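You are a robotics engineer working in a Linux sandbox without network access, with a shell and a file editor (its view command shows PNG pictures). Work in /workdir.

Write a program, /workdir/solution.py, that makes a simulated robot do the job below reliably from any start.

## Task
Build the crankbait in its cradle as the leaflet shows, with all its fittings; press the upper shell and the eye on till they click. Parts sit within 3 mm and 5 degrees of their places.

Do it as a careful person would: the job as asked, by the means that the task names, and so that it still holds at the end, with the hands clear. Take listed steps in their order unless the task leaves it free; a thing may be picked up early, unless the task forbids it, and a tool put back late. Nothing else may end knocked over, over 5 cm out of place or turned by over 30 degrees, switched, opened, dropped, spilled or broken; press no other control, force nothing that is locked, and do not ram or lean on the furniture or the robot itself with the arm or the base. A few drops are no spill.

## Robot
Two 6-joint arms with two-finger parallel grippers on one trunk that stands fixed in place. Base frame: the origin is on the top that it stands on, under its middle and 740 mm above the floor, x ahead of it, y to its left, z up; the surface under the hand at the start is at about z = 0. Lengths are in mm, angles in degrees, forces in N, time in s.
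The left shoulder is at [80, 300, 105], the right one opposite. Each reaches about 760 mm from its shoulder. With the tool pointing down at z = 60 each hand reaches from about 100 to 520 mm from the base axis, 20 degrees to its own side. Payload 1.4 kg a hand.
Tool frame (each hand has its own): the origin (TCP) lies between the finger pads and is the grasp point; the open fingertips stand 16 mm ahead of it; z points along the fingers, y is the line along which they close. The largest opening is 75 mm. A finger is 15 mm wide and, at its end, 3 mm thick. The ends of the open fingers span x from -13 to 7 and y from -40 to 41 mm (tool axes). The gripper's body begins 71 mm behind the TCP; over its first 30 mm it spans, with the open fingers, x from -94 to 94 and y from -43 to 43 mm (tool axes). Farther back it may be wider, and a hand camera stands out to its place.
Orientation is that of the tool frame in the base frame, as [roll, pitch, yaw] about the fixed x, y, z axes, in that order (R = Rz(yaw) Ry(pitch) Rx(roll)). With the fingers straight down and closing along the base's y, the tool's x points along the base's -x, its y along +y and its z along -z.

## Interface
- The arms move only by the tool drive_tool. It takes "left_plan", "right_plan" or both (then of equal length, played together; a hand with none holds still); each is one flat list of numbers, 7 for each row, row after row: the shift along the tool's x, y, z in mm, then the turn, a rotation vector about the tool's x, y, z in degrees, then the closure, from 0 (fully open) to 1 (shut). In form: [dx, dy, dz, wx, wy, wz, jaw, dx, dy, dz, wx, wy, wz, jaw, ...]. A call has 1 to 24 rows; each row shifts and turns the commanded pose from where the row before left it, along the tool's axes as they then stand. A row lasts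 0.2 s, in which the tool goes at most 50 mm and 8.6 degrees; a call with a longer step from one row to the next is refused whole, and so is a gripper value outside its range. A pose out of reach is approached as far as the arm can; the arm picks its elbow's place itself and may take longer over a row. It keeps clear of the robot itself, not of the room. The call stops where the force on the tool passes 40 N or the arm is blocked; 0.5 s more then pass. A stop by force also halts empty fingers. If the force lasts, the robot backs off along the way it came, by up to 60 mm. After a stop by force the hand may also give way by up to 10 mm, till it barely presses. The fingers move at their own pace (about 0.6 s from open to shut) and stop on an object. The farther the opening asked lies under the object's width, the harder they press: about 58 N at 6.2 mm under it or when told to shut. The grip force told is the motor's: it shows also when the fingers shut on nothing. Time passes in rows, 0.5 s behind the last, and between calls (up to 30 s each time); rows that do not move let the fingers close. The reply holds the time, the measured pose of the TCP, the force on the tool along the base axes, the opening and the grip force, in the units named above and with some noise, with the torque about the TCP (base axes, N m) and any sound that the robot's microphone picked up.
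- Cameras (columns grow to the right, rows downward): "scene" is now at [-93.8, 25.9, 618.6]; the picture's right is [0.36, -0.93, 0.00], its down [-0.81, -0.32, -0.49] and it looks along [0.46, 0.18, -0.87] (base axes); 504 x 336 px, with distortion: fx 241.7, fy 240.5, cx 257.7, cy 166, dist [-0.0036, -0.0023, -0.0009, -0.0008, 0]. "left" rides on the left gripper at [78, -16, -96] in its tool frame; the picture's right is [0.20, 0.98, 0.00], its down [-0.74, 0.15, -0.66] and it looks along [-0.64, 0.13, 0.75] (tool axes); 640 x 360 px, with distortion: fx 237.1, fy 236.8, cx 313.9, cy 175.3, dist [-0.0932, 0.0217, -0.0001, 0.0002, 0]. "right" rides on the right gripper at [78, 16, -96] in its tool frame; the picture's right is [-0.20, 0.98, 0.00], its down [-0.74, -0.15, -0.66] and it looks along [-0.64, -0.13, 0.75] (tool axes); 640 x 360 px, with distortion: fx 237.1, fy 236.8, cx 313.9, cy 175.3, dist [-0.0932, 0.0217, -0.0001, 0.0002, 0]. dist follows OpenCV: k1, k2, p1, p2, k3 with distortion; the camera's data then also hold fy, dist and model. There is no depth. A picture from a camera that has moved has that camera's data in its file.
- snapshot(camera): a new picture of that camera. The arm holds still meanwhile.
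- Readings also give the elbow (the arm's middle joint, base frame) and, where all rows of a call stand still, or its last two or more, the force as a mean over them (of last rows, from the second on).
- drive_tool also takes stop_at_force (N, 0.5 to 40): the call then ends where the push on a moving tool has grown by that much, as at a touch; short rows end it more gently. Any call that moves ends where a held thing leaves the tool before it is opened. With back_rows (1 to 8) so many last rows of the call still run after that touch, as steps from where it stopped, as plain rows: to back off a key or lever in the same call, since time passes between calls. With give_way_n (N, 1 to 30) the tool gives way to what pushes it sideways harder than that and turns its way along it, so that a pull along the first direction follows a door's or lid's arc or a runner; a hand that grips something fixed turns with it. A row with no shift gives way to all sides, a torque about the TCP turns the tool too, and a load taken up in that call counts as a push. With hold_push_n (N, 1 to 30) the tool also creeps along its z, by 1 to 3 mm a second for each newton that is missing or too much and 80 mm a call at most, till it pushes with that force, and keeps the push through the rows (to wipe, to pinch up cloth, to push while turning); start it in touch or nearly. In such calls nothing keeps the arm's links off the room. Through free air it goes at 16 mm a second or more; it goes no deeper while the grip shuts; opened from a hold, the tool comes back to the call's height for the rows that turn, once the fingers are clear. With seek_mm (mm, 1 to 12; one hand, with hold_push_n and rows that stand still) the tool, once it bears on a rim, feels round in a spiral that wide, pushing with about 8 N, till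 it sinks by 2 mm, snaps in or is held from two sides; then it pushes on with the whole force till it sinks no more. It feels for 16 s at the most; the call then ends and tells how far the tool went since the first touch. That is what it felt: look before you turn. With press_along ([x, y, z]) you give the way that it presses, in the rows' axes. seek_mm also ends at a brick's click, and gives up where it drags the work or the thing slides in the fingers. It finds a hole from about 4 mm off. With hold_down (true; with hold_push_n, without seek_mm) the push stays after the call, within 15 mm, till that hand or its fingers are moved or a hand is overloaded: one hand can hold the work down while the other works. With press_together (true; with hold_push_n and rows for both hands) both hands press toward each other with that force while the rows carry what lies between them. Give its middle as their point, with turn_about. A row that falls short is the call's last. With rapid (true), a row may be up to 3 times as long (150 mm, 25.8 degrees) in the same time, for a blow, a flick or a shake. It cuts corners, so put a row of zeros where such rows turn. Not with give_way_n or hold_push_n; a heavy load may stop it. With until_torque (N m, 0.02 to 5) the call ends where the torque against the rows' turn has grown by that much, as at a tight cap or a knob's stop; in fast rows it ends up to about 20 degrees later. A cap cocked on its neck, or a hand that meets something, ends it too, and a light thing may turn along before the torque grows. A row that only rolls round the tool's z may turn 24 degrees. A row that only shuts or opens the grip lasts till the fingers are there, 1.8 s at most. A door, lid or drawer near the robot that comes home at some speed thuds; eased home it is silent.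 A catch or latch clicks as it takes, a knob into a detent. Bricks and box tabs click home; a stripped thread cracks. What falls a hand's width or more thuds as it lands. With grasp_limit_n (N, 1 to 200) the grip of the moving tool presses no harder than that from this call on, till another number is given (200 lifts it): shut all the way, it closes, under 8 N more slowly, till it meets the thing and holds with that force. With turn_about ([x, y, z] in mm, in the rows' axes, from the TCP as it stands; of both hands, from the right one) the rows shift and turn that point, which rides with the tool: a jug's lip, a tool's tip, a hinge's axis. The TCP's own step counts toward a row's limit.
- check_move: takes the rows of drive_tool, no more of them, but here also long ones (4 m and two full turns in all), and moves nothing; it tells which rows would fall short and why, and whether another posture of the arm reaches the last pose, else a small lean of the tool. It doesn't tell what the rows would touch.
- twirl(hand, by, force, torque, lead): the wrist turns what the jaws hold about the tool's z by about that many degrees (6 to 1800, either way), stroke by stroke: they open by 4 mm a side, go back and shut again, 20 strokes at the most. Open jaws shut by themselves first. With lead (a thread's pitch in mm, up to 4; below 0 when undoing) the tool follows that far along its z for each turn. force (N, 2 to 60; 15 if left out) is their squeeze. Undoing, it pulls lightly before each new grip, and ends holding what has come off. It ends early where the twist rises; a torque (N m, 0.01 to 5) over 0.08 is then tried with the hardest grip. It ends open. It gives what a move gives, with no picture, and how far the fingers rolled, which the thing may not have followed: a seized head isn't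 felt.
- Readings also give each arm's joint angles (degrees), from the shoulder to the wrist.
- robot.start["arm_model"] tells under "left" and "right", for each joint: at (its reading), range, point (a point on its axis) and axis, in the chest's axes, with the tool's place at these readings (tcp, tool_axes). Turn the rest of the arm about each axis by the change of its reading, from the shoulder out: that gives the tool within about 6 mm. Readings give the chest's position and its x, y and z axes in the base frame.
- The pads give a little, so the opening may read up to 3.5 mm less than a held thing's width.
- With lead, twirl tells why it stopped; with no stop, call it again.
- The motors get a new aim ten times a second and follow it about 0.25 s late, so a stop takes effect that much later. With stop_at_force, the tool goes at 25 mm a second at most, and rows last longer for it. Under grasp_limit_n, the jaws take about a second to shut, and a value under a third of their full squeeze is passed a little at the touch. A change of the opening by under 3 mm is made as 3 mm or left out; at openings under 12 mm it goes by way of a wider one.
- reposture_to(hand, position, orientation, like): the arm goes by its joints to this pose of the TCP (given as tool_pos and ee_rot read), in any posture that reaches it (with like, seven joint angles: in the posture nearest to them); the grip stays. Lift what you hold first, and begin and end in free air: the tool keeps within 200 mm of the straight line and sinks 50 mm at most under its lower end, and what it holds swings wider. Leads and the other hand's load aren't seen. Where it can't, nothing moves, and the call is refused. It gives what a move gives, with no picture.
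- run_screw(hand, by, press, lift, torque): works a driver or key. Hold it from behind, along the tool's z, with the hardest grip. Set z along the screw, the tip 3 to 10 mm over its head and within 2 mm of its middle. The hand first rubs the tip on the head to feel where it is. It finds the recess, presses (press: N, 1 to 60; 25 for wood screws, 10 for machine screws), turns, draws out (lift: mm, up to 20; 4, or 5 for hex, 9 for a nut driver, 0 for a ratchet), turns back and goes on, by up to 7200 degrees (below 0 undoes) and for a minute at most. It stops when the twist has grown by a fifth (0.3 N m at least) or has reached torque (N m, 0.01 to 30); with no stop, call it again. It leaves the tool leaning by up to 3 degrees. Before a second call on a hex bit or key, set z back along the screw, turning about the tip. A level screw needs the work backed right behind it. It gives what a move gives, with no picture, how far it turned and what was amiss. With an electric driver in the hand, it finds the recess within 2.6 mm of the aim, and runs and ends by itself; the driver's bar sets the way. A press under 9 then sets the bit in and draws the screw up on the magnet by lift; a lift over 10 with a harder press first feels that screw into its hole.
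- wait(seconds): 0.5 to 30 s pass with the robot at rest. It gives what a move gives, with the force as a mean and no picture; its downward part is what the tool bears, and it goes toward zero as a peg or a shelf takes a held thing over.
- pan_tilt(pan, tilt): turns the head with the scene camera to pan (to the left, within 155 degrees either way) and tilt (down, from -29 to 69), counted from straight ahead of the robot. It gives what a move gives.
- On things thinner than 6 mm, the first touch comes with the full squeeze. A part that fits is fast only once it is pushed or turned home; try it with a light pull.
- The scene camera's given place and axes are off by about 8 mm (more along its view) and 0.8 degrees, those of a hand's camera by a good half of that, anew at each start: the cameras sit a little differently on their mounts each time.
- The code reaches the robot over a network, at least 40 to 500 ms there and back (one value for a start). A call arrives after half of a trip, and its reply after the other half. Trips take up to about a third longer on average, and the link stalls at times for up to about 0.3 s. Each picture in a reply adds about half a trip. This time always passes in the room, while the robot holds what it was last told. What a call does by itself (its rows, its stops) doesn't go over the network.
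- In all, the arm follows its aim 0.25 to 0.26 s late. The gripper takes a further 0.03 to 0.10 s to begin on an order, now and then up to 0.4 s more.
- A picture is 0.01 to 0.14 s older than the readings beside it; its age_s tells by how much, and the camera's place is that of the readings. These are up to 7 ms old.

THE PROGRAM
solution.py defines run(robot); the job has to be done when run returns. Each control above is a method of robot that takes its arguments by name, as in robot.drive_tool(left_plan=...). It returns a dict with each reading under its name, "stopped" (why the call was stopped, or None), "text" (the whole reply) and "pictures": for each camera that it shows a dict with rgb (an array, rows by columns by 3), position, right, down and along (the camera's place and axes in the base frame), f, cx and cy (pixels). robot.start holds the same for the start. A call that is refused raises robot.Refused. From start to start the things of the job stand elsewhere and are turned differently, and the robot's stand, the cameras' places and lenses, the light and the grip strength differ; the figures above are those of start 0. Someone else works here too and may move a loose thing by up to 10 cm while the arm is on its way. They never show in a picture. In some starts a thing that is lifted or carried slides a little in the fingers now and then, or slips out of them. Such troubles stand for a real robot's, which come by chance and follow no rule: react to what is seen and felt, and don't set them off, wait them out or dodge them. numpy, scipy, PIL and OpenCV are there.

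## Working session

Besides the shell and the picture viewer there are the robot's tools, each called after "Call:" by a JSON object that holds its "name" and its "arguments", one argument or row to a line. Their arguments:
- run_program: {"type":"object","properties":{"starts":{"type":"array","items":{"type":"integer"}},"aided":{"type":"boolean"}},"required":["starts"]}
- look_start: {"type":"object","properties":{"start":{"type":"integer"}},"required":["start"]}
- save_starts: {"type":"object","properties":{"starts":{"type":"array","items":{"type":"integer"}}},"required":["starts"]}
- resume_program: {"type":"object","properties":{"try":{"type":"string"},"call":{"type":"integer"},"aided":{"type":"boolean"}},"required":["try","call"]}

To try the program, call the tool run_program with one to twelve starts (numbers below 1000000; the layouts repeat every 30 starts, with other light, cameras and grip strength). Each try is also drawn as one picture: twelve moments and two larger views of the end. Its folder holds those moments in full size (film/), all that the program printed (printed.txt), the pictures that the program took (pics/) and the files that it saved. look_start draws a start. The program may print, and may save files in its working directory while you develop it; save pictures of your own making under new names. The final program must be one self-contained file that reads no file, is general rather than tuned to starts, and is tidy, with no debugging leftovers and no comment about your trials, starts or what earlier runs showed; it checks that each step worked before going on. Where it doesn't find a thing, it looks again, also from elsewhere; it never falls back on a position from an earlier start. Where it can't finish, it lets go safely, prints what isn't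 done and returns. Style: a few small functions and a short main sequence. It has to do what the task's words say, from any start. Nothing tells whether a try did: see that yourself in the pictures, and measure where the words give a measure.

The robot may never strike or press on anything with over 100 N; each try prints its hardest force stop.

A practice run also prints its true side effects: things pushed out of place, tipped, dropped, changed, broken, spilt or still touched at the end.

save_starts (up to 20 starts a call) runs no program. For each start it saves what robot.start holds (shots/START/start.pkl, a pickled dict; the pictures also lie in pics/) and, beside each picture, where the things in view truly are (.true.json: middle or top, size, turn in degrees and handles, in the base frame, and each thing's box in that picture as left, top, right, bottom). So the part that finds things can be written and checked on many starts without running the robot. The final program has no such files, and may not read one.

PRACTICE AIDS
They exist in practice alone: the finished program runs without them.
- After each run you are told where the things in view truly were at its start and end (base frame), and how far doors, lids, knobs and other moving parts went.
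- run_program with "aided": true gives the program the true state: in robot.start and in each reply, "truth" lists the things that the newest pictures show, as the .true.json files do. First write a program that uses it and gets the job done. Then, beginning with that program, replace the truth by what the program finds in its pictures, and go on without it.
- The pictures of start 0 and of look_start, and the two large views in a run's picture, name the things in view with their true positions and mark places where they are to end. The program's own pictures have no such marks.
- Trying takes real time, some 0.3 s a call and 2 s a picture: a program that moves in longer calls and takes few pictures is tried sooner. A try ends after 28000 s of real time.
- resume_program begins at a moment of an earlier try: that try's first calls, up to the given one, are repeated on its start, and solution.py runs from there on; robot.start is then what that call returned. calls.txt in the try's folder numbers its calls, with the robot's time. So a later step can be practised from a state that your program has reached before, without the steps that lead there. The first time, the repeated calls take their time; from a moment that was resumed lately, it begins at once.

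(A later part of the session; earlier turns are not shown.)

Call:
{"name": "run_program", "arguments": {
  "starts": [30,31,32,33,35,37,41,42,43,51,54,59],
  "aided": true
}}

```text
start 30: the program ran to its end; ended at 2302 s after 760 calls; force stops 3, the hardest at 49 N; side effects: none; picture: runs/024_start30/film.png
truly, at the start (base frame, mm): lure cradle middle [301.0, 139.0, 11.0], turned -46.0 degrees; lower lure shell middle [231.0, 495.0, 19.0], turned 2.0 degrees; ballast weight middle [384.0, -183.0, 22.0], turned 37.0 degrees; rattle capsule middle [368.0, -96.0, 22.0], turned -30.0 degrees; hook hanger middle [303.0, -32.0, 23.0], turned -91.0 degrees; ballast weight middle [474.0, 10.0, 7.0], turned 156.0 degrees; rattle capsule middle [345.0, -185.0, 22.0], turned -15.0 degrees; hook hanger middle [302.0, -81.0, 23.0], turned -91.0 degrees; diving lip middle [371.0, -48.0, 26.0], turned -91.0 degrees; tail fin middle [303.0, -148.0, 23.0], turned -91.0 degrees; upper lure shell middle [409.0, 503.0, 23.0], turned 58.0 degrees; lure eye middle [373.0, -144.0, 22.0], turned -91.0 degrees; lure shell board middle [348.0, 464.0, 9.0], turned -98.0 degrees; lure fittings board middle [364.0, -99.0, 11.0], turned -91.0 degrees; leaflet middle [595.0, 114.0, 133.0], turned -88.0 degrees; blue t-shirt middle [354.0, 687.0, 30.0], its own corners (two of the hem, then the upper outer ends) [[388.0, 800.0, 3.0], [296.0, 692.0, 2.0], [311.0, 678.0, 14.0], [429.0, 726.0, 1.0]], the middle of its top edge [325.0, 624.0, 5.0], 19% lying open
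truly, at the end (base frame, mm): lure cradle middle [301.0, 139.0, 11.0], turned -46.0 degrees; lower lure shell middle [293.0, 149.0, 20.0], turned -45.0 degrees; ballast weight middle [289.0, 155.0, 23.0], turned 67.0 degrees; rattle capsule middle [306.0, 141.0, 23.0], turned 137.0 degrees; hook hanger middle [260.0, 143.0, 22.0], turned -44.0 degrees; ballast weight middle [273.0, 172.0, 23.0], turned -132.0 degrees; rattle capsule middle [320.0, 125.0, 23.0], turned 1.0 degrees; hook hanger middle [293.0, 116.0, 22.0], turned -45.0 degrees; diving lip middle [224.0, 180.0, 24.0], turned 179.0 degrees; tail fin middle [358.0, 81.0, 22.0], turned -46.0 degrees; upper lure shell middle [455.0, 473.0, 15.0], turned 68.0 degrees; lure eye middle [374.0, -144.0, 22.0], turned -91.0 degrees; lure fittings board middle [364.0, -99.0, 11.0], turned -91.0 degrees; leaflet middle [595.0, 114.0, 133.0], turned -88.0 degrees; lure shell board middle [337.0, 473.0, 9.0], turned -95.0 degrees
  #39  (right hand): the arm was blocked (forearm
#56 lower shell; #94 weight 1; #139 weight 2;   #141  (right hand): the force on the tool passed
the right arm was stopped on its way; trying again
  #144 (right hand): the force on the tool passed 
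the right arm was stopped on its way; trying again
  #147  (right hand): the arm was blocked; the com
the right arm was stopped on its way; trying again
  #148 (right hand): the arm was blocked (forearm 
the right arm was stopped on its way; trying again
  #149 (right hand): the arm was blocked (forearm 
the right arm was stopped on its way; trying again
  #150 (right hand): the arm was blocked (forearm 
the right arm was stopped on its way; trying again
  #151 (right hand): the arm was blocked (forearm 
the right arm was stopped on its way; trying again
#224 rattle 1; work- #277 rattle 2; #313 hanger 1; #340 hanger 2; #367 lip; aside hook- hook- hook- aside #452 lower shell; #456 lip; #485 fin; #511 upper shell; the fingers missed the upper shell; trying again
  #549  (right hand): the arm was blocked (forearm
the upper shell is not to be found; trying again
seat- seat- seat- seat- seat-   #751 (right hand): the force on the tool passed 
the upper shell is not to be found; trying again
cap
#760 cpu 588 rss ['294']

start 31: the program ran to its end; ended at 2420 s after 760 calls; force stops 0; side effects: none; picture: runs/024_start31/film.png
truly, at the start (base frame, mm): lure cradle middle [360.0, -94.0, 11.0], turned -21.0 degrees; lower lure shell middle [162.0, 161.0, 19.0], turned -152.0 degrees; ballast weight middle [360.0, -420.0, 10.0], turned 92.0 degrees; rattle capsule middle [455.0, -332.0, 22.0], turned -152.0 degrees; hook hanger middle [294.0, -224.0, 23.0], turned -90.0 degrees; ballast weight middle [404.0, -393.0, 10.0], turned -161.0 degrees; rattle capsule middle [387.0, -288.0, 22.0], turned -112.0 degrees; hook hanger middle [294.0, -274.0, 23.0], turned -90.0 degrees; diving lip middle [362.0, -239.0, 26.0], turned -90.0 degrees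; tail fin middle [296.0, -341.0, 23.0], turned -90.0 degrees; upper lure shell middle [368.0, 320.0, 19.0], turned 146.0 degrees; lure eye middle [366.0, -335.0, 22.0], turned -90.0 degrees; lure fittings board middle [356.0, -290.0, 11.0], turned -90.0 degrees; lure shell board middle [278.0, 243.0, 9.0], turned -78.0 degrees; blue t-shirt middle [354.0, 487.0, 30.0], its own corners (two of the hem, then the upper outer ends) [[388.0, 600.0, 3.0], [296.0, 492.0, 2.0], [311.0, 478.0, 14.0], [429.0, 526.0, 1.0]], the middle of its top edge [325.0, 424.0, 5.0], 19% lying open; leaflet middle [619.0, -95.0, 133.0], turned -87.0 degrees
truly, at the end (base frame, mm): lure cradle middle [360.0, -94.0, 11.0], turned -21.0 degrees; lower lure shell middle [79.0, 146.0, 10.0], turned -152.0 degrees; ballast weight middle [360.0, -420.0, 10.0], turned 92.0 degrees; rattle capsule middle [455.0, -332.0, 22.0], turned -152.0 degrees; hook hanger middle [294.0, -224.0, 23.0], turned -90.0 degrees; ballast weight middle [404.0, -393.0, 10.0], turned -161.0 degrees; rattle capsule middle [387.0, -288.0, 22.0], turned -112.0 degrees; hook hanger middle [294.0, -274.0, 23.0], turned -90.0 degrees; diving lip middle [362.0, -239.0, 26.0], turned -90.0 degrees; tail fin middle [296.0, -341.0, 23.0], turned -90.0 degrees; upper lure shell middle [368.0, 320.0, 19.0], turned 146.0 degrees; blue t-shirt middle [354.0, 487.0, 30.0], its own corners (two of the hem, then the upper outer ends) [[388.0, 600.0, 3.0], [296.0, 492.0, 2.0], [311.0, 478.0, 14.0], [429.0, 526.0, 1.0]], the middle of its top edge [325.0, 424.0, 5.0], 19% lying open; lure shell board middle [278.0, 243.0, 9.0], turned -78.0 degrees; striped lure body middle [443.0, 740.0, 36.0], turned -90.0 degrees; lure parts board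 middle [350.0, 770.0, 14.0], turned -90.0 degrees
#64 lower shell; the lower shell is not where it was; trying again
the lower shell is not to be found; trying again
seat- seat- seat- seat- seat- seat- seat- seat- seat- seat- seat- seat- seat- seat- seat- seat- seat- cap
#760 cpu 918 rss ['254']

start 32: the program ran to its end; ended at 1382 s after 451 calls; force stops 0; side effects: none; picture: runs/024_start32/film.png
truly, at the start (base frame, mm): lure cradle middle [316.0, 188.0, 11.0], turned -117.0 degrees; lower lure shell middle [424.0, 496.0, 24.0], turned 75.0 degrees; ballast weight middle [376.0, -116.0, 22.0], turned -157.0 degrees; rattle capsule middle [417.0, 14.0, 10.0], turned 39.0 degrees; hook hanger middle [259.0, -65.0, 23.0], turned -89.0 degrees; ballast weight middle [349.0, -130.0, 22.0], turned -98.0 degrees; rattle capsule middle [468.0, -188.0, 10.0], turned 28.0 degrees; diving lip middle [328.0, -79.0, 26.0], turned -89.0 degrees; tail fin middle [264.0, -182.0, 23.0], turned -89.0 degrees; upper lure shell middle [520.0, 481.0, 15.0], turned 69.0 degrees; lure shell board middle [394.0, 448.0, 9.0], turned -103.0 degrees; lure fittings board middle [323.0, -130.0, 11.0], turned -89.0 degrees; leaflet middle [605.0, 64.0, 133.0], turned -87.0 degrees; blue t-shirt middle [354.0, 687.0, 30.0], its own corners (two of the hem, then the upper outer ends) [[388.0, 800.0, 3.0], [296.0, 692.0, 2.0], [311.0, 678.0, 14.0], [429.0, 726.0, 1.0]], the middle of its top edge [325.0, 624.0, 5.0], 19% lying open
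truly, at the end (base frame, mm): lure cradle middle [366.0, 181.0, 11.0], turned -117.0 degrees; lower lure shell middle [164.0, 17.0, 10.0], turned -4.0 degrees; ballast weight middle [376.0, -116.0, 22.0], turned -157.0 degrees; hook hanger middle [259.0, -65.0, 23.0], turned -89.0 degrees; ballast weight middle [349.0, -130.0, 22.0], turned -98.0 degrees; rattle capsule middle [468.0, -188.0, 10.0], turned 28.0 degrees; hook hanger middle [260.0, -115.0, 23.0], turned -89.0 degrees; diving lip middle [328.0, -79.0, 26.0], turned -89.0 degrees; tail fin middle [264.0, -182.0, 23.0], turned -89.0 degrees; upper lure shell middle [520.0, 481.0, 15.0], turned 69.0 degrees; lure eye middle [334.0, -175.0, 22.0], turned -89.0 degrees
#66 lower shell; the cradle has been moved; trying again
Stopped: the lower shell would not go in. Not done: lower shell, weight 1, weight 2, rattle 1, rattle 2, hanger 1, hanger 2, lip, fin, upper shell, eye
aside #451 cpu 570 rss ['286']

start 33: the program ran to its end; ended at 2261 s after 760 calls; force stops 0; side effects: none; picture: runs/024_start33/film.png
truly, at the start (base frame, mm): lure cradle middle [354.0, -40.0, 11.0], turned -4.0 degrees; lower lure shell middle [149.0, 185.0, 22.0], turned -86.0 degrees; ballast weight middle [231.0, -311.0, 10.0], turned -148.0 degrees; rattle capsule middle [450.0, -390.0, 10.0], turned 90.0 degrees; hook hanger middle [319.0, -178.0, 23.0], turned -96.0 degrees; ballast weight middle [354.0, -202.0, 22.0], turned 48.0 degrees; rattle capsule middle [441.0, -253.0, 22.0], turned -84.0 degrees; hook hanger middle [314.0, -228.0, 23.0], turned -96.0 degrees; diving lip middle [385.0, -200.0, 26.0], turned -96.0 degrees; tail fin middle [309.0, -294.0, 23.0], turned -96.0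 degrees; upper lure shell middle [345.0, 208.0, 23.0], turned 109.0 degrees; lure eye middle [379.0, -296.0, 22.0], turned -96.0 degrees; lure fittings board middle [374.0, -250.0, 11.0], turned -96.0 degrees; lure shell board middle [264.0, 216.0, 9.0], turned -113.0 degrees; blue t-shirt middle [354.0, 487.0, 30.0], its own corners (two of the hem, then the upper outer ends) [[388.0, 600.0, 3.0], [296.0, 492.0, 2.0], [311.0, 478.0, 14.0], [429.0, 526.0, 1.0]], the middle of its top edge [325.0, 424.0, 5.0], 19% lying open; leaflet middle [614.0, -121.0, 133.0], turned -91.0 degrees
truly, at the end (base frame, mm): lure cradle middle [354.0, -40.0, 11.0], turned -4.0 degrees; lower lure shell middle [149.0, 185.0, 22.0], turned -86.0 degrees; ballast weight middle [231.0, -311.0, 10.0], turned -148.0 degrees; rattle capsule middle [450.0, -390.0, 10.0], turned 90.0 degrees; hook hanger middle [319.0, -178.0, 23.0], turned -96.0 degrees; ballast weight middle [354.0, -202.0, 22.0], turned 48.0 degrees; rattle capsule middle [441.0, -253.0, 22.0], turned -84.0 degrees; hook hanger middle [314.0, -228.0, 23.0], turned -96.0 degrees; diving lip middle [385.0, -200.0, 26.0], turned -96.0 degrees; tail fin middle [309.0, -294.0, 23.0], turned -96.0 degrees; upper lure shell middle [345.0, 208.0, 23.0], turned 109.0 degrees; lure shell board middle [264.0, 216.0, 9.0], turned -113.0 degrees; lure fittings board middle [374.0, -250.0, 11.0], turned -96.0 degrees; leaflet middle [614.0, -121.0, 133.0], turned -91.0 degrees
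  return _methods._mean(a, axis=axis, dtype=dtype,
  ret = um.true_divide(
No points given; trying again
#89 lower shell; the lower shell is not to be found; trying again
seat- the cradle has been moved; trying again
seat- the lower shell is not to be found; trying again
the cradle has been moved; trying again
seat- the lower shell is not to be found; trying again
the cradle has been moved; trying again
seat- the lower shell is not to be found; trying again
the cradle has been moved; trying again
seat- the lower shell is not to be found; trying again
seat- the cradle has been moved; trying again
seat- the lower shell is not where it was; trying again
the lower shell is not to be found; trying again
seat- the cradle has been moved; trying again
seat- the lower shell is not where it was; trying again
cap
#760 cpu 891 rss ['251']

start 35: the program ran to its end; ended at 1364 s after 558 calls; force stops 0; side effects: none; picture: runs/024_start35/film.png
truly, at the start (base frame, mm): lure cradle middle [313.0, 184.0, 11.0], turned 87.0 degrees; lower lure shell middle [185.0, 517.0, 16.0], turned -107.0 degrees; ballast weight middle [310.0, 13.0, 10.0], turned -63.0 degrees; rattle capsule middle [356.0, -92.0, 22.0], turned 167.0 degrees; hook hanger middle [313.0, -44.0, 23.0], turned -93.0 degrees; ballast weight middle [471.0, 8.0, 10.0], turned -45.0 degrees; rattle capsule middle [470.0, -127.0, 22.0], turned -46.0 degrees; hook hanger middle [311.0, -94.0, 23.0], turned -93.0 degrees; diving lip middle [381.0, -63.0, 26.0], turned -93.0 degrees; tail fin middle [310.0, -161.0, 23.0], turned -93.0 degrees; upper lure shell middle [377.0, 463.0, 22.0], turned 76.0 degrees; lure eye middle [380.0, -159.0, 22.0], turned -93.0 degrees; lure fittings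 board middle [372.0, -114.0, 11.0], turned -93.0 degrees; lure shell board middle [288.0, 451.0, 9.0], turned -106.0 degrees; leaflet middle [606.0, 213.0, 133.0], turned -89.0 degrees; blue t-shirt middle [354.0, 687.0, 30.0], its own corners (two of the hem, then the upper outer ends) [[388.0, 800.0, 3.0], [296.0, 692.0, 2.0], [311.0, 678.0, 14.0], [429.0, 726.0, 1.0]], the middle of its top edge [325.0, 624.0, 5.0], 19% lying open
truly, at the end (base frame, mm): lure cradle middle [313.0, 184.0, 11.0], turned 87.0 degrees; lower lure shell middle [312.0, 172.0, 20.0], turned 88.0 degrees; hook hanger middle [338.0, 152.0, 22.0], turned 88.0 degrees; hook hanger middle [335.0, 195.0, 22.0], turned 89.0 degrees; diving lip middle [339.0, 98.0, 24.0], turned -49.0 degrees; tail fin middle [315.0, 267.0, 22.0], turned 88.0 degrees; upper lure shell middle [312.0, 172.0, 31.0], turned 88.0 degrees; lure eye middle [306.0, 112.0, 40.0], turned 102.0 degrees
#70 lower shell; #103 weight 1; #140 weight 2; #177 rattle 1; #214 rattle 2; aside #270 hanger 1; #302 hanger 2; aside #352 lip; #378 fin; #407 upper shell; work-   #455  heard: snap
#456 eye; pres- aside #516 upper shell; #516 eye;   #556  heard: snap
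#558 cpu 355 rss ['335']

start 37: the program ran to its end; ended at 1840 s after 760 calls; force stops 0; side effects: none; picture: runs/024_start37/film.png
truly, at the start (base frame, mm): lure cradle middle [277.0, 186.0, 11.0], turned 0.0 degrees; lower lure shell middle [313.0, 498.0, 17.0], turned -13.0 degrees; ballast weight middle [335.0, -208.0, 22.0], turned -55.0 degrees; rattle capsule middle [295.0, -232.0, 22.0], turned 172.0 degrees; hook hanger middle [301.0, -67.0, 23.0], turned -122.0 degrees; ballast weight middle [421.0, -102.0, 10.0], turned -48.0 degrees; rattle capsule middle [385.0, -82.0, 10.0], turned -153.0 degrees; hook hanger middle [274.0, -109.0, 23.0], turned -122.0 degrees; diving lip middle [351.0, -115.0, 26.0], turned -122.0 degrees; tail fin middle [242.0, -167.0, 23.0], turned -122.0 degrees; upper lure shell middle [328.0, 336.0, 24.0], turned 81.0 degrees; lure shell board middle [309.0, 391.0, 9.0], turned -99.0 degrees; lure fittings board middle [319.0, -155.0, 11.0], turned -122.0 degrees; leaflet middle [578.0, 119.0, 133.0], turned -89.0 degrees; blue t-shirt middle [304.0, 637.0, 30.0], its own corners (two of the hem, then the upper outer ends) [[338.0, 750.0, 3.0], [246.0, 642.0, 2.0], [261.0, 628.0, 14.0], [379.0, 676.0, 1.0]], the middle of its top edge [275.0, 574.0, 5.0], 19% lying open
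truly, at the end (base frame, mm): lure cradle middle [277.0, 186.0, 11.0], turned 0.0 degrees; lower lure shell middle [266.0, 186.0, 20.0], turned 1.0 degrees; ballast weight middle [259.0, 188.0, 23.0], turned -25.0 degrees; rattle capsule middle [281.0, 190.0, 23.0], turned -113.0 degrees; hook hanger middle [247.0, 159.0, 22.0], turned 1.0 degrees; ballast weight middle [235.0, 188.0, 23.0], turned -17.0 degrees; rattle capsule middle [302.0, 189.0, 23.0], turned -172.0 degrees; hook hanger middle [290.0, 163.0, 22.0], turned 2.0 degrees; diving lip middle [197.0, 158.0, 24.0], turned -134.0 degrees; tail fin middle [251.0, -158.0, 28.0], turned -125.0 degrees; upper lure shell middle [328.0, 336.0, 24.0], turned 81.0 degrees; lure eye middle [303.0, -198.0, 22.0], turned -122.0 degrees; lure fittings board middle [318.0, -155.0, 11.0], turned -122.0 degrees
#58 lower shell; #88 weight 1; #120 weight 2; #157 rattle 1; #194 rattle 2; #229 hanger 1;   #248 (right hand): the held thing left the tool;
the hanger 1 slipped out; trying again
no hand can move the hanger 1; trying again
hook- hook- hook- aside #304 lower shell; #308 hanger 1; #335 hanger 2; hook- hook- hook- aside #389 lower shell; #394 hanger 2; hook- hook- hook- aside #447 lower shell; #451 hanger 2; #482 lip; the fingers missed the lip; trying again
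#524 fin; the fingers missed the fin; trying again
the fin is not to be found; trying again
seat- seat- seat- seat- seat- cap
#760 cpu 527 rss ['271']

start 41: the program ran to its end; ended at 1627 s after 588 calls; force stops 1, the hardest at 40 N; side effects: none; picture: runs/024_start41/film.png
truly, at the start (base frame, mm): lure cradle middle [336.0, 149.0, 11.0], turned 0.0 degrees; lower lure shell middle [270.0, 478.0, 15.0], turned 101.0 degrees; ballast weight middle [333.0, -12.0, 10.0], turned -179.0 degrees; rattle capsule middle [378.0, -71.0, 22.0], turned 156.0 degrees; hook hanger middle [288.0, -37.0, 23.0], turned -99.0 degrees; ballast weight middle [228.0, -67.0, 7.0], turned 79.0 degrees; rattle capsule middle [483.0, -97.0, 10.0], turned -139.0 degrees; hook hanger middle [280.0, -87.0, 23.0], turned -99.0 degrees; diving lip middle [353.0, -62.0, 26.0], turned -99.0 degrees; tail fin middle [273.0, -153.0, 23.0], turned -99.0 degrees; upper lure shell middle [508.0, 490.0, 17.0], turned 107.0 degrees; lure eye middle [343.0, -158.0, 22.0], turned -99.0 degrees; lure shell board middle [399.0, 461.0, 9.0], turned -91.0 degrees; lure fittings board middle [339.0, -112.0, 11.0], turned -99.0 degrees; leaflet middle [621.0, 170.0, 133.0], turned -92.0 degrees; blue t-shirt middle [354.0, 687.0, 30.0], its own corners (two of the hem, then the upper outer ends) [[388.0, 800.0, 3.0], [296.0, 692.0, 2.0], [311.0, 678.0, 14.0], [429.0, 726.0, 1.0]], the middle of its top edge [325.0, 624.0, 5.0], 19% lying open
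truly, at the end (base frame, mm): lure cradle middle [336.0, 149.0, 11.0], turned 0.0 degrees; lower lure shell middle [325.0, 150.0, 20.0], turned 0.0 degrees; ballast weight middle [295.0, 152.0, 23.0], turned 122.0 degrees; rattle capsule middle [339.0, 153.0, 23.0], turned 118.0 degrees; hook hanger middle [306.0, 123.0, 22.0], turned 1.0 degrees; ballast weight middle [317.0, 152.0, 23.0], turned 91.0 degrees; rattle capsule middle [361.0, 152.0, 23.0], turned -119.0 degrees; hook hanger middle [274.0, -133.0, 13.0], turned -56.0 degrees; diving lip middle [362.0, -68.0, 26.0], turned -99.0 degrees; tail fin middle [266.0, -184.0, 13.0], turned -70.0 degrees; upper lure shell middle [508.0, 490.0, 17.0], turned 107.0 degrees; lure eye middle [349.0, -163.0, 22.0], turned -99.0 degrees
#58 lower shell; #90 weight 1; #126 weight 2; #159 rattle 1; #198 rattle 2; #239 hanger 1; #265 hanger 2;   #275 (right hand): the held thing left the tool;
the hanger 2 slipped out; trying again
the fingers missed the hanger 2; trying again
  #350 (left hand): the force on the tool passed i
the fingers missed the hanger 2; trying again
rake no hand can move the hanger 2; trying again
the hanger 2 is not to be found; trying again
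seat- seat- seat- no hand camera can look there; trying again
Stopped: the hanger 2 would not go in. Not done: hanger 2, lip, fin, upper shell, eye
#588 cpu 632 rss ['306']

start 42: the program ran to its end; ended at 1138 s after 760 calls; force stops 0; side effects: none; picture: runs/024_start42/film.png
truly, at the start (base frame, mm): lure cradle middle [287.0, 136.0, 11.0], turned 3.0 degrees; lower lure shell middle [309.0, 461.0, 22.0], turned -157.0 degrees; ballast weight middle [407.0, -159.0, 7.0], turned -176.0 degrees; rattle capsule middle [240.0, -53.0, 10.0], turned 89.0 degrees; hook hanger middle [311.0, 4.0, 23.0], turned -82.0 degrees; ballast weight middle [483.0, 15.0, 10.0], turned -146.0 degrees; rattle capsule middle [481.0, -86.0, 22.0], turned -135.0 degrees; hook hanger middle [319.0, -46.0, 23.0], turned -82.0 degrees; diving lip middle [381.0, -1.0, 26.0], turned -82.0 degrees; tail fin middle [331.0, -111.0, 23.0], turned -82.0 degrees; upper lure shell middle [516.0, 482.0, 18.0], turned 166.0 degrees; lure eye middle [399.0, -96.0, 22.0], turned -82.0 degrees; lure shell board middle [408.0, 455.0, 9.0], turned -89.0 degrees; leaflet middle [621.0, 186.0, 133.0], turned -90.0 degrees; lure fittings board middle [383.0, -53.0, 11.0], turned -82.0 degrees; blue t-shirt middle [354.0, 687.0, 30.0], its own corners (two of the hem, then the upper outer ends) [[388.0, 800.0, 3.0], [296.0, 692.0, 2.0], [311.0, 678.0, 14.0], [429.0, 726.0, 1.0]], the middle of its top edge [325.0, 624.0, 5.0], 19% lying open
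truly, at the end (base frame, mm): lure cradle middle [287.0, 136.0, 11.0], turned 3.0 degrees; lower lure shell middle [309.0, 461.0, 22.0], turned -157.0 degrees; ballast weight middle [407.0, -159.0, 7.0], turned -176.0 degrees; rattle capsule middle [240.0, -53.0, 10.0], turned 89.0 degrees; hook hanger middle [311.0, 4.0, 23.0], turned -82.0 degrees; ballast weight middle [483.0, 15.0, 10.0], turned -146.0 degrees; hook hanger middle [319.0, -46.0, 23.0], turned -82.0 degrees; diving lip middle [381.0, -1.0, 26.0], turned -82.0 degrees; tail fin middle [331.0, -111.0, 23.0], turned -82.0 degrees; upper lure shell middle [516.0, 482.0, 18.0], turned 166.0 degrees; lure fittings board middle [383.0, -53.0, 11.0], turned -82.0 degrees
the cradle is not to be found; trying again
cap
#760 cpu 427 rss ['211']

start 43: the program ran to its end; ended at 879 s after 244 calls; force stops 0; side effects: none; picture: runs/024_start43/film.png
truly, at the start (base frame, mm): lure cradle middle [292.0, 168.0, 11.0], turned -52.0 degrees; lower lure shell middle [161.0, 548.0, 10.0], turned -108.0 degrees; ballast weight middle [469.0, -120.0, 10.0], turned 115.0 degrees; rattle capsule middle [391.0, -66.0, 22.0], turned 133.0 degrees; hook hanger middle [275.0, -11.0, 23.0], turned -103.0 degrees; ballast weight middle [479.0, -45.0, 10.0], turned 100.0 degrees; rattle capsule middle [214.0, -15.0, 5.0], turned 78.0 degrees; hook hanger middle [264.0, -60.0, 23.0], turned -103.0 degrees; diving lip middle [338.0, -41.0, 26.0], turned -103.0 degrees; tail fin middle [251.0, -125.0, 23.0], turned -103.0 degrees; upper lure shell middle [381.0, 461.0, 18.0], turned 113.0 degrees; leaflet middle [614.0, 199.0, 133.0], turned -88.0 degrees; lure shell board middle [263.0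, 450.0, 9.0], turned -111.0 degrees; lure fittings board middle [321.0, -89.0, 11.0], turned -103.0 degrees; blue t-shirt middle [354.0, 687.0, 30.0], its own corners (two of the hem, then the upper outer ends) [[388.0, 800.0, 3.0], [296.0, 692.0, 2.0], [311.0, 678.0, 14.0], [429.0, 726.0, 1.0]], the middle of its top edge [325.0, 624.0, 5.0], 19% lying open
truly, at the end (base frame, mm): lure cradle middle [292.0, 168.0, 11.0], turned -52.0 degrees; lower lure shell middle [117.0, 616.0, 10.0], turned -108.0 degrees; ballast weight middle [469.0, -120.0, 10.0], turned 115.0 degrees; hook hanger middle [275.0, -11.0, 23.0], turned -103.0 degrees; ballast weight middle [479.0, -45.0, 10.0], turned 100.0 degrees; rattle capsule middle [214.0, -15.0, 5.0], turned 78.0 degrees; hook hanger middle [264.0, -60.0, 23.0], turned -103.0 degrees; diving lip middle [338.0, -41.0, 26.0], turned -103.0 degrees; tail fin middle [251.0, -125.0, 23.0], turned -103.0 degrees; upper lure shell middle [381.0, 461.0, 18.0], turned 113.0 degrees
#64 lower shell; the lower shell is not where it was; trying again
Stopped: the lower shell would not go in. Not done: lower shell, weight 1, weight 2, rattle 1, rattle 2, hanger 1, hanger 2, lip, fin, upper shell, eye
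#244 cpu 395 rss ['294']

start 51: the program ran to its end; ended at 1691 s after 760 calls; force stops 0; side effects: none; picture: runs/024_start51/film.png
truly, at the start (base frame, mm): lure cradle middle [315.0, 169.0, 11.0], turned -1.0 degrees; lower lure shell middle [187.0, 409.0, 17.0], turned -97.0 degrees; ballast weight middle [352.0, -189.0, 10.0], turned 147.0 degrees; rattle capsule middle [279.0, -1.0, 22.0], turned 113.0 degrees; hook hanger middle [247.0, 9.0, 23.0], turned -112.0 degrees; ballast weight middle [361.0, 18.0, 7.0], turned -20.0 degrees; rattle capsule middle [390.0, -92.0, 10.0], turned 76.0 degrees; hook hanger middle [228.0, -38.0, 23.0], turned -112.0 degrees; diving lip middle [304.0, -30.0, 26.0], turned -112.0 degrees; tail fin middle [206.0, -100.0, 23.0], turned -112.0 degrees; upper lure shell middle [371.0, 402.0, 22.0], turned 100.0 degrees; lure shell board middle [304.0, 455.0, 9.0], turned -71.0 degrees; leaflet middle [587.0, 164.0, 133.0], turned -81.0 degrees; lure fittings board middle [280.0, -76.0, 11.0], turned -112.0 degrees; blue t-shirt middle [354.0, 687.0, 30.0], its own corners (two of the hem, then the upper outer ends) [[388.0, 800.0, 3.0], [296.0, 692.0, 2.0], [311.0, 678.0, 14.0], [429.0, 726.0, 1.0]], the middle of its top edge [325.0, 624.0, 5.0], 19% lying open
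truly, at the end (base frame, mm): lure cradle middle [315.0, 169.0, 11.0], turned -1.0 degrees; lower lure shell middle [303.0, 170.0, 20.0], turned -1.0 degrees; diving lip middle [231.0, 141.0, 24.0], turned -133.0 degrees; tail fin middle [398.0, 169.0, 22.0], turned 2.0 degrees; upper lure shell middle [303.0, 170.0, 31.0], turned -1.0 degrees; lure eye middle [157.0, 32.0, 4.0], turned -27.0 degrees; lure fittings board middle [279.0, -69.0, 11.0], turned -111.0 degrees; leaflet middle [587.0, 164.0, 133.0], turned -81.0 degrees; lure shell board middle [304.0, 455.0, 9.0], turned -71.0 degrees
#60 lower shell; aside #122 weight 1; #154 weight 2; work- work- work- aside #212 lower shell; #217 weight 2; #250 rattle 1; #287 rattle 2; work- work- work- aside #352 lower shell; #356 rattle 2; work- #400 hanger 1; the hanger 1 is not where it was; trying again
the fingers missed the hanger 1; trying again
#504 hanger 2; #528 lip; #555 fin; #579 upper shell; work-   #636  heard: snap
#637 eye; work- work- work- aside #699 upper shell; #699 eye; pres- aside #758 upper shell; #758 eye; cap
#760 cpu 432 rss ['334']

start 54: the program ran to its end; ended at 721 s after 249 calls; force stops 0; side effects: none; picture: runs/024_start54/film.png
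truly, at the start (base frame, mm): lure cradle middle [322.0, 142.0, 11.0], turned 95.0 degrees; lower lure shell middle [177.0, 282.0, 10.0], turned -83.0 degrees; ballast weight middle [143.0, -61.0, 10.0], turned 37.0 degrees; rattle capsule middle [295.0, -27.0, 22.0], turned 55.0 degrees; hook hanger middle [194.0, -24.0, 23.0], turned -90.0 degrees; ballast weight middle [304.0, -88.0, 22.0], turned -166.0 degrees; rattle capsule middle [376.0, -33.0, 10.0], turned 9.0 degrees; hook hanger middle [194.0, -74.0, 23.0], turned -90.0 degrees; diving lip middle [262.0, -39.0, 26.0], turned -90.0 degrees; tail fin middle [196.0, -141.0, 23.0], turned -90.0 degrees; upper lure shell middle [276.0, 470.0, 22.0], turned 105.0 degrees; lure eye middle [266.0, -135.0, 22.0], turned -90.0 degrees; lure shell board middle [273.0, 420.0, 9.0], turned -72.0 degrees; leaflet middle [527.0, 71.0, 133.0], turned -89.0 degrees; lure fittings board middle [256.0, -90.0, 11.0], turned -90.0 degrees; blue t-shirt middle [254.0, 687.0, 30.0], its own corners (two of the hem, then the upper outer ends) [[288.0, 800.0, 3.0], [196.0, 692.0, 2.0], [211.0, 678.0, 14.0], [329.0, 726.0, 1.0]], the middle of its top edge [225.0, 624.0, 5.0], 19% lying open
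truly, at the end (base frame, mm): lure cradle middle [322.0, 142.0, 11.0], turned 95.0 degrees; lower lure shell middle [177.0, 282.0, 10.0], turned -83.0 degrees; ballast weight middle [143.0, -61.0, 10.0], turned 37.0 degrees; rattle capsule middle [295.0, -27.0, 22.0], turned 55.0 degrees; hook hanger middle [194.0, -24.0, 23.0], turned -90.0 degrees; ballast weight middle [304.0, -88.0, 22.0], turned -166.0 degrees; rattle capsule middle [376.0, -33.0, 10.0], turned 9.0 degrees; hook hanger middle [194.0, -74.0, 23.0], turned -90.0 degrees; diving lip middle [262.0, -39.0, 26.0], turned -90.0 degrees; tail fin middle [196.0, -141.0, 23.0], turned -90.0 degrees; upper lure shell middle [276.0, 470.0, 22.0], turned 105.0 degrees; lure eye middle [266.0, -135.0, 22.0], turned -90.0 degrees
#61 lower shell; the left arm does not reach there; trying again
the left arm was stopped on its way; trying again
the left arm does not reach there; trying again
the left arm was stopped on its way; trying again
the left arm does not reach there; trying again
the left arm was stopped on its way; trying again
the left arm does not reach there; trying again
Stopped: the lower shell would not go in. Not done: lower shell, weight 1, weight 2, rattle 1, rattle 2, hanger 1, hanger 2, lip, fin, upper shell, eye
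#249 cpu 272 rss ['293']

start 59: the program ran to its end; ended at 1476 s after 612 calls; force stops 0; side effects: none; picture: runs/024_start59/film.png
truly, at the start (base frame, mm): lure cradle middle [317.0, 188.0, 11.0], turned 123.0 degrees; lower lure shell middle [324.0, 482.0, 28.0], turned 73.0 degrees; ballast weight middle [390.0, 6.0, 10.0], turned -88.0 degrees; rattle capsule middle [236.0, -31.0, 10.0], turned -59.0 degrees; hook hanger middle [296.0, -31.0, 23.0], turned -91.0 degrees; ballast weight middle [483.0, -95.0, 10.0], turned 17.0 degrees; rattle capsule middle [348.0, -107.0, 22.0], turned -139.0 degrees; hook hanger middle [295.0, -81.0, 23.0], turned -91.0 degrees; diving lip middle [364.0, -47.0, 26.0], turned -91.0 degrees; tail fin middle [297.0, -148.0, 23.0], turned -91.0 degrees; upper lure shell middle [506.0, 496.0, 13.0], turned -90.0 degrees; lure eye middle [367.0, -143.0, 22.0], turned -91.0 degrees; lure shell board middle [383.0, 443.0, 9.0], turned -87.0 degrees; lure fittings board middle [357.0, -98.0, 11.0], turned -91.0 degrees; leaflet middle [617.0, 172.0, 133.0], turned -88.0 degrees; blue t-shirt middle [354.0, 687.0, 30.0], its own corners (two of the hem, then the upper outer ends) [[388.0, 800.0, 3.0], [296.0, 692.0, 2.0], [311.0, 678.0, 14.0], [429.0, 726.0, 1.0]], the middle of its top edge [325.0, 624.0, 5.0], 19% lying open
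truly, at the end (base frame, mm): lure cradle middle [317.0, 188.0, 11.0], turned 123.0 degrees; lower lure shell middle [323.0, 178.0, 20.0], turned 123.0 degrees; hook hanger middle [356.0, 178.0, 22.0], turned 123.0 degrees; hook hanger middle [328.0, 211.0, 22.0], turned 123.0 degrees; diving lip middle [384.0, 135.0, 24.0], turned -10.0 degrees; tail fin middle [270.0, 258.0, 22.0], turned 123.0 degrees; upper lure shell middle [323.0, 178.0, 31.0], turned 123.0 degrees; lure eye middle [352.0, 126.0, 40.0], turned 165.0 degrees
#79 lower shell; aside #132 weight 1; #165 weight 2; #210 rattle 1; work- work- work- aside #279 lower shell; #283 rattle 1; #313 rattle 2; #356 hanger 1; hook- #394 hanger 2; #422 lip; #449 fin; aside #499 upper shell; aside   #566  heard: snap
#567 eye;   #610  heard: snap
#612 cpu 391 rss ['306']
```

```bash
cd /workdir; python3 lv.py 024_start42 0 30 f | cut -c1-170 | head -20; cp v/a.png v/b.png; python3 lv.py 024_start33 0 30 f | cut -c1-170 | head -20
```

```text
#15  view<survey<find_cradle l tip [354.2  35.1 172.1] o25.0 F0.3  
#17  view<survey<find_cradle l tip [343.1 157.4 165.4] o25.0 F1.8  
#20  view<survey<find_cradle l tip [331.1  -2.4 169.2] o25.0 F0.3  
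#25  view<survey<find_cradle r tip [ 287.6 -121.8  176.4] o25.0 F-1.6  
#27  view<landmark<find_cradle r tip [324.3 -49.2 126. ] o25.0 F-0.9  
#29  view<get_bearings<assemble r tip [337.9 -18.7 138.8] o25.0 F-1.7 c 
```

View /workdir/v/b.png

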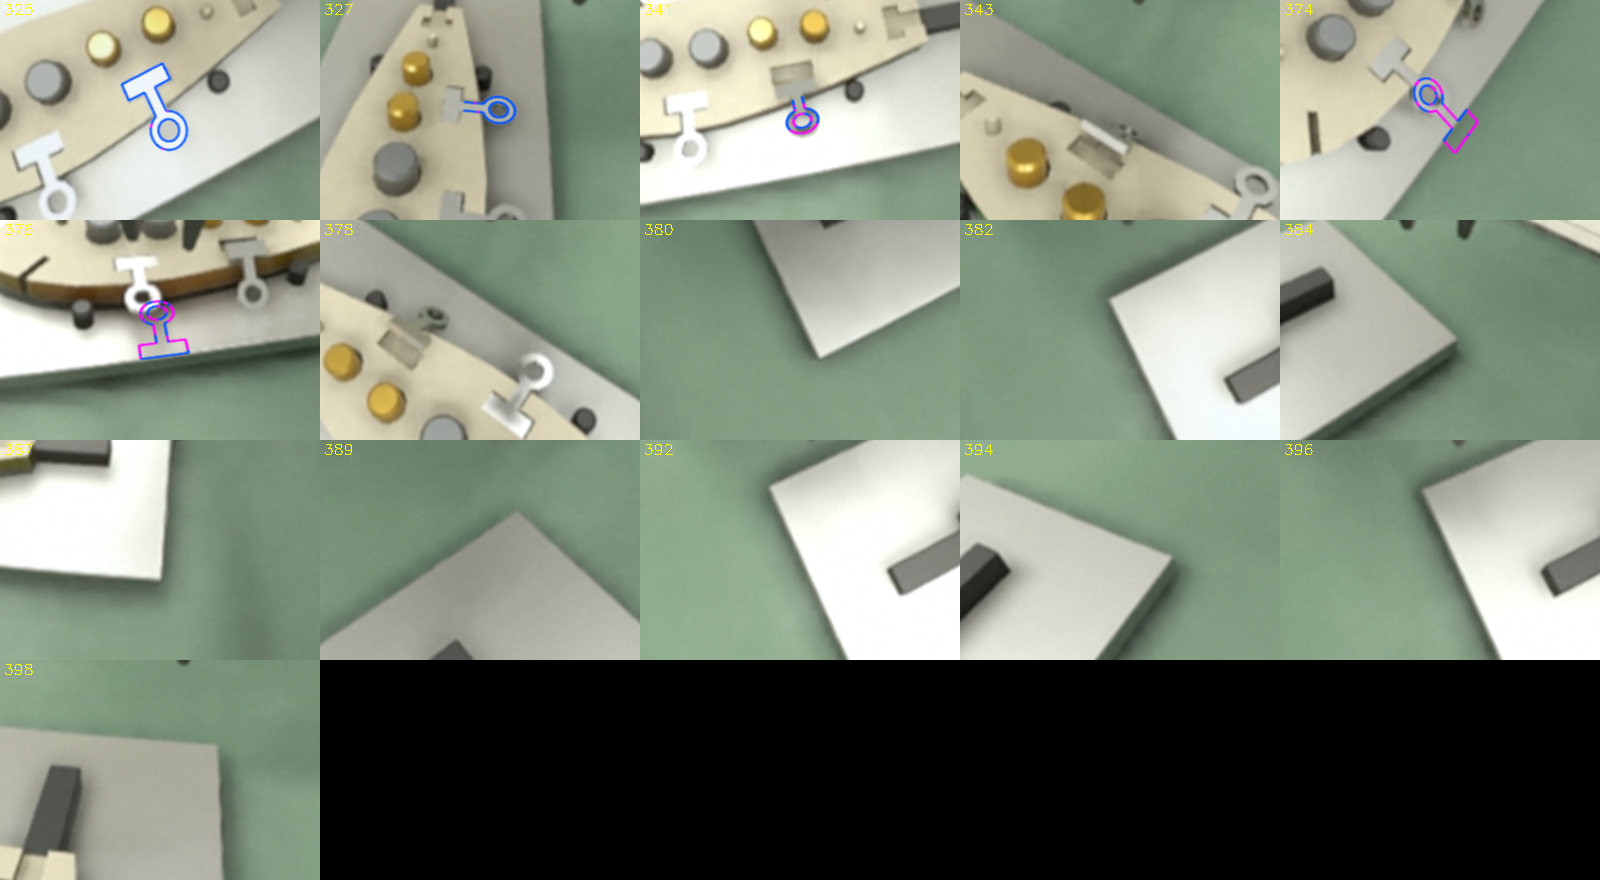

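```bash
cd /workdir; ls; wc -l src/*
```

```text
ba.py
base0.py
base1.py
body.pkl
c1.py
c2.py
c3.py
c4.py
chk.py
cradle.pkl
dev.py
ds.pkl
ds.py
dv.py
e1.py
e2.py
e3.py
e4.py
e5.py
e6.py
e7.py
e8.py
ed.py
f1.py
f2.py
f3.py
fin.pkl
geo.py
h1.py
hv.py
iv.py
jv.py
k1.py
k2.py
k3.py
k4.py
k5.py
k6.py
k7.py
k8.py
k9.py
kin.py
kk.py
kv.py
ld.py
lower.pkl
lv.py
m1.py
m10.py
m11.py
m12.py
m2.py
m3.py
m4.py
m5.py
m6.py
m6b.py
m7.py
m8.py
m8b.py
m9.py
mk.sh
mont.py
mv.py
o1.txt
o2.txt
obs.pkl
obs2.pkl
p1.py
p2.py
p3.py
pf.py
pics
q1.py
q10.py
q11.py
q12.py
q13.py
q14.py
q15.py
q16.py
q17.py
q18.py
q19.py
q2.py
q20.py
q21.py
q22.py
q23.py
q24.py
q25.py
q26.py
q27.py
q28.py
q3.py
q4.py
q5.py
q6.py
q7.py
q8.py
q9.py
rp.py
rq.py
runs
shots
sl.py
solution.py
src
src_ctx10
src_ctx11
src_ctx5
src_ctx7
start0
t1.py
t2.py
t3.py
t4.py
tab.py
tm.py
upper.pkl
v
w1.py
w2.py
w3.py
w4.py
w5.py
w6.py
w7.py
w8.py
x1.py
x2.py
x3.py
x4.py
x5.py
x6.py
x7.py
x8.py
x9.py
x_common.py
x_truth.py
   81 src/a_geo.py
  100 src/b_shape.py
  136 src/c_models.py
  217 src/d_fit.py
  268 src/e_arm.py
  161 src/f_parts.py
  107 src/g_bench.py
  171 src/h_plan.py
  311 src/i_find.py
  276 src/j_skills.py
  108 src/z_main.py
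 1936 total
ctx7: run 019 (12 starts, 85 min, 3 OOM-killed: keep <250MB/proc). someone moves the CRADLE too. told camera place has a constant world offset (~1mm) -> LS fix. after hold_push the command STAYS deep (0.9 N/mm). slips ~5%/pick, slides 7-9deg. iv.py RUN a b = belief vs truth; hv.py zoom; rp.py replay/profile
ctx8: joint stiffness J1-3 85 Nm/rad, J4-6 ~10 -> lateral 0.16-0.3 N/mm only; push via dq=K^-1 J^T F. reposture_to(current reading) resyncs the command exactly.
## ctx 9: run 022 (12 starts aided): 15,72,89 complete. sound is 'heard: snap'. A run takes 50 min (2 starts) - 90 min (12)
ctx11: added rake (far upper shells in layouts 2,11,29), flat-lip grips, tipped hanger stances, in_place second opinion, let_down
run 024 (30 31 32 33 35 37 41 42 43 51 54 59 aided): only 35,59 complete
```

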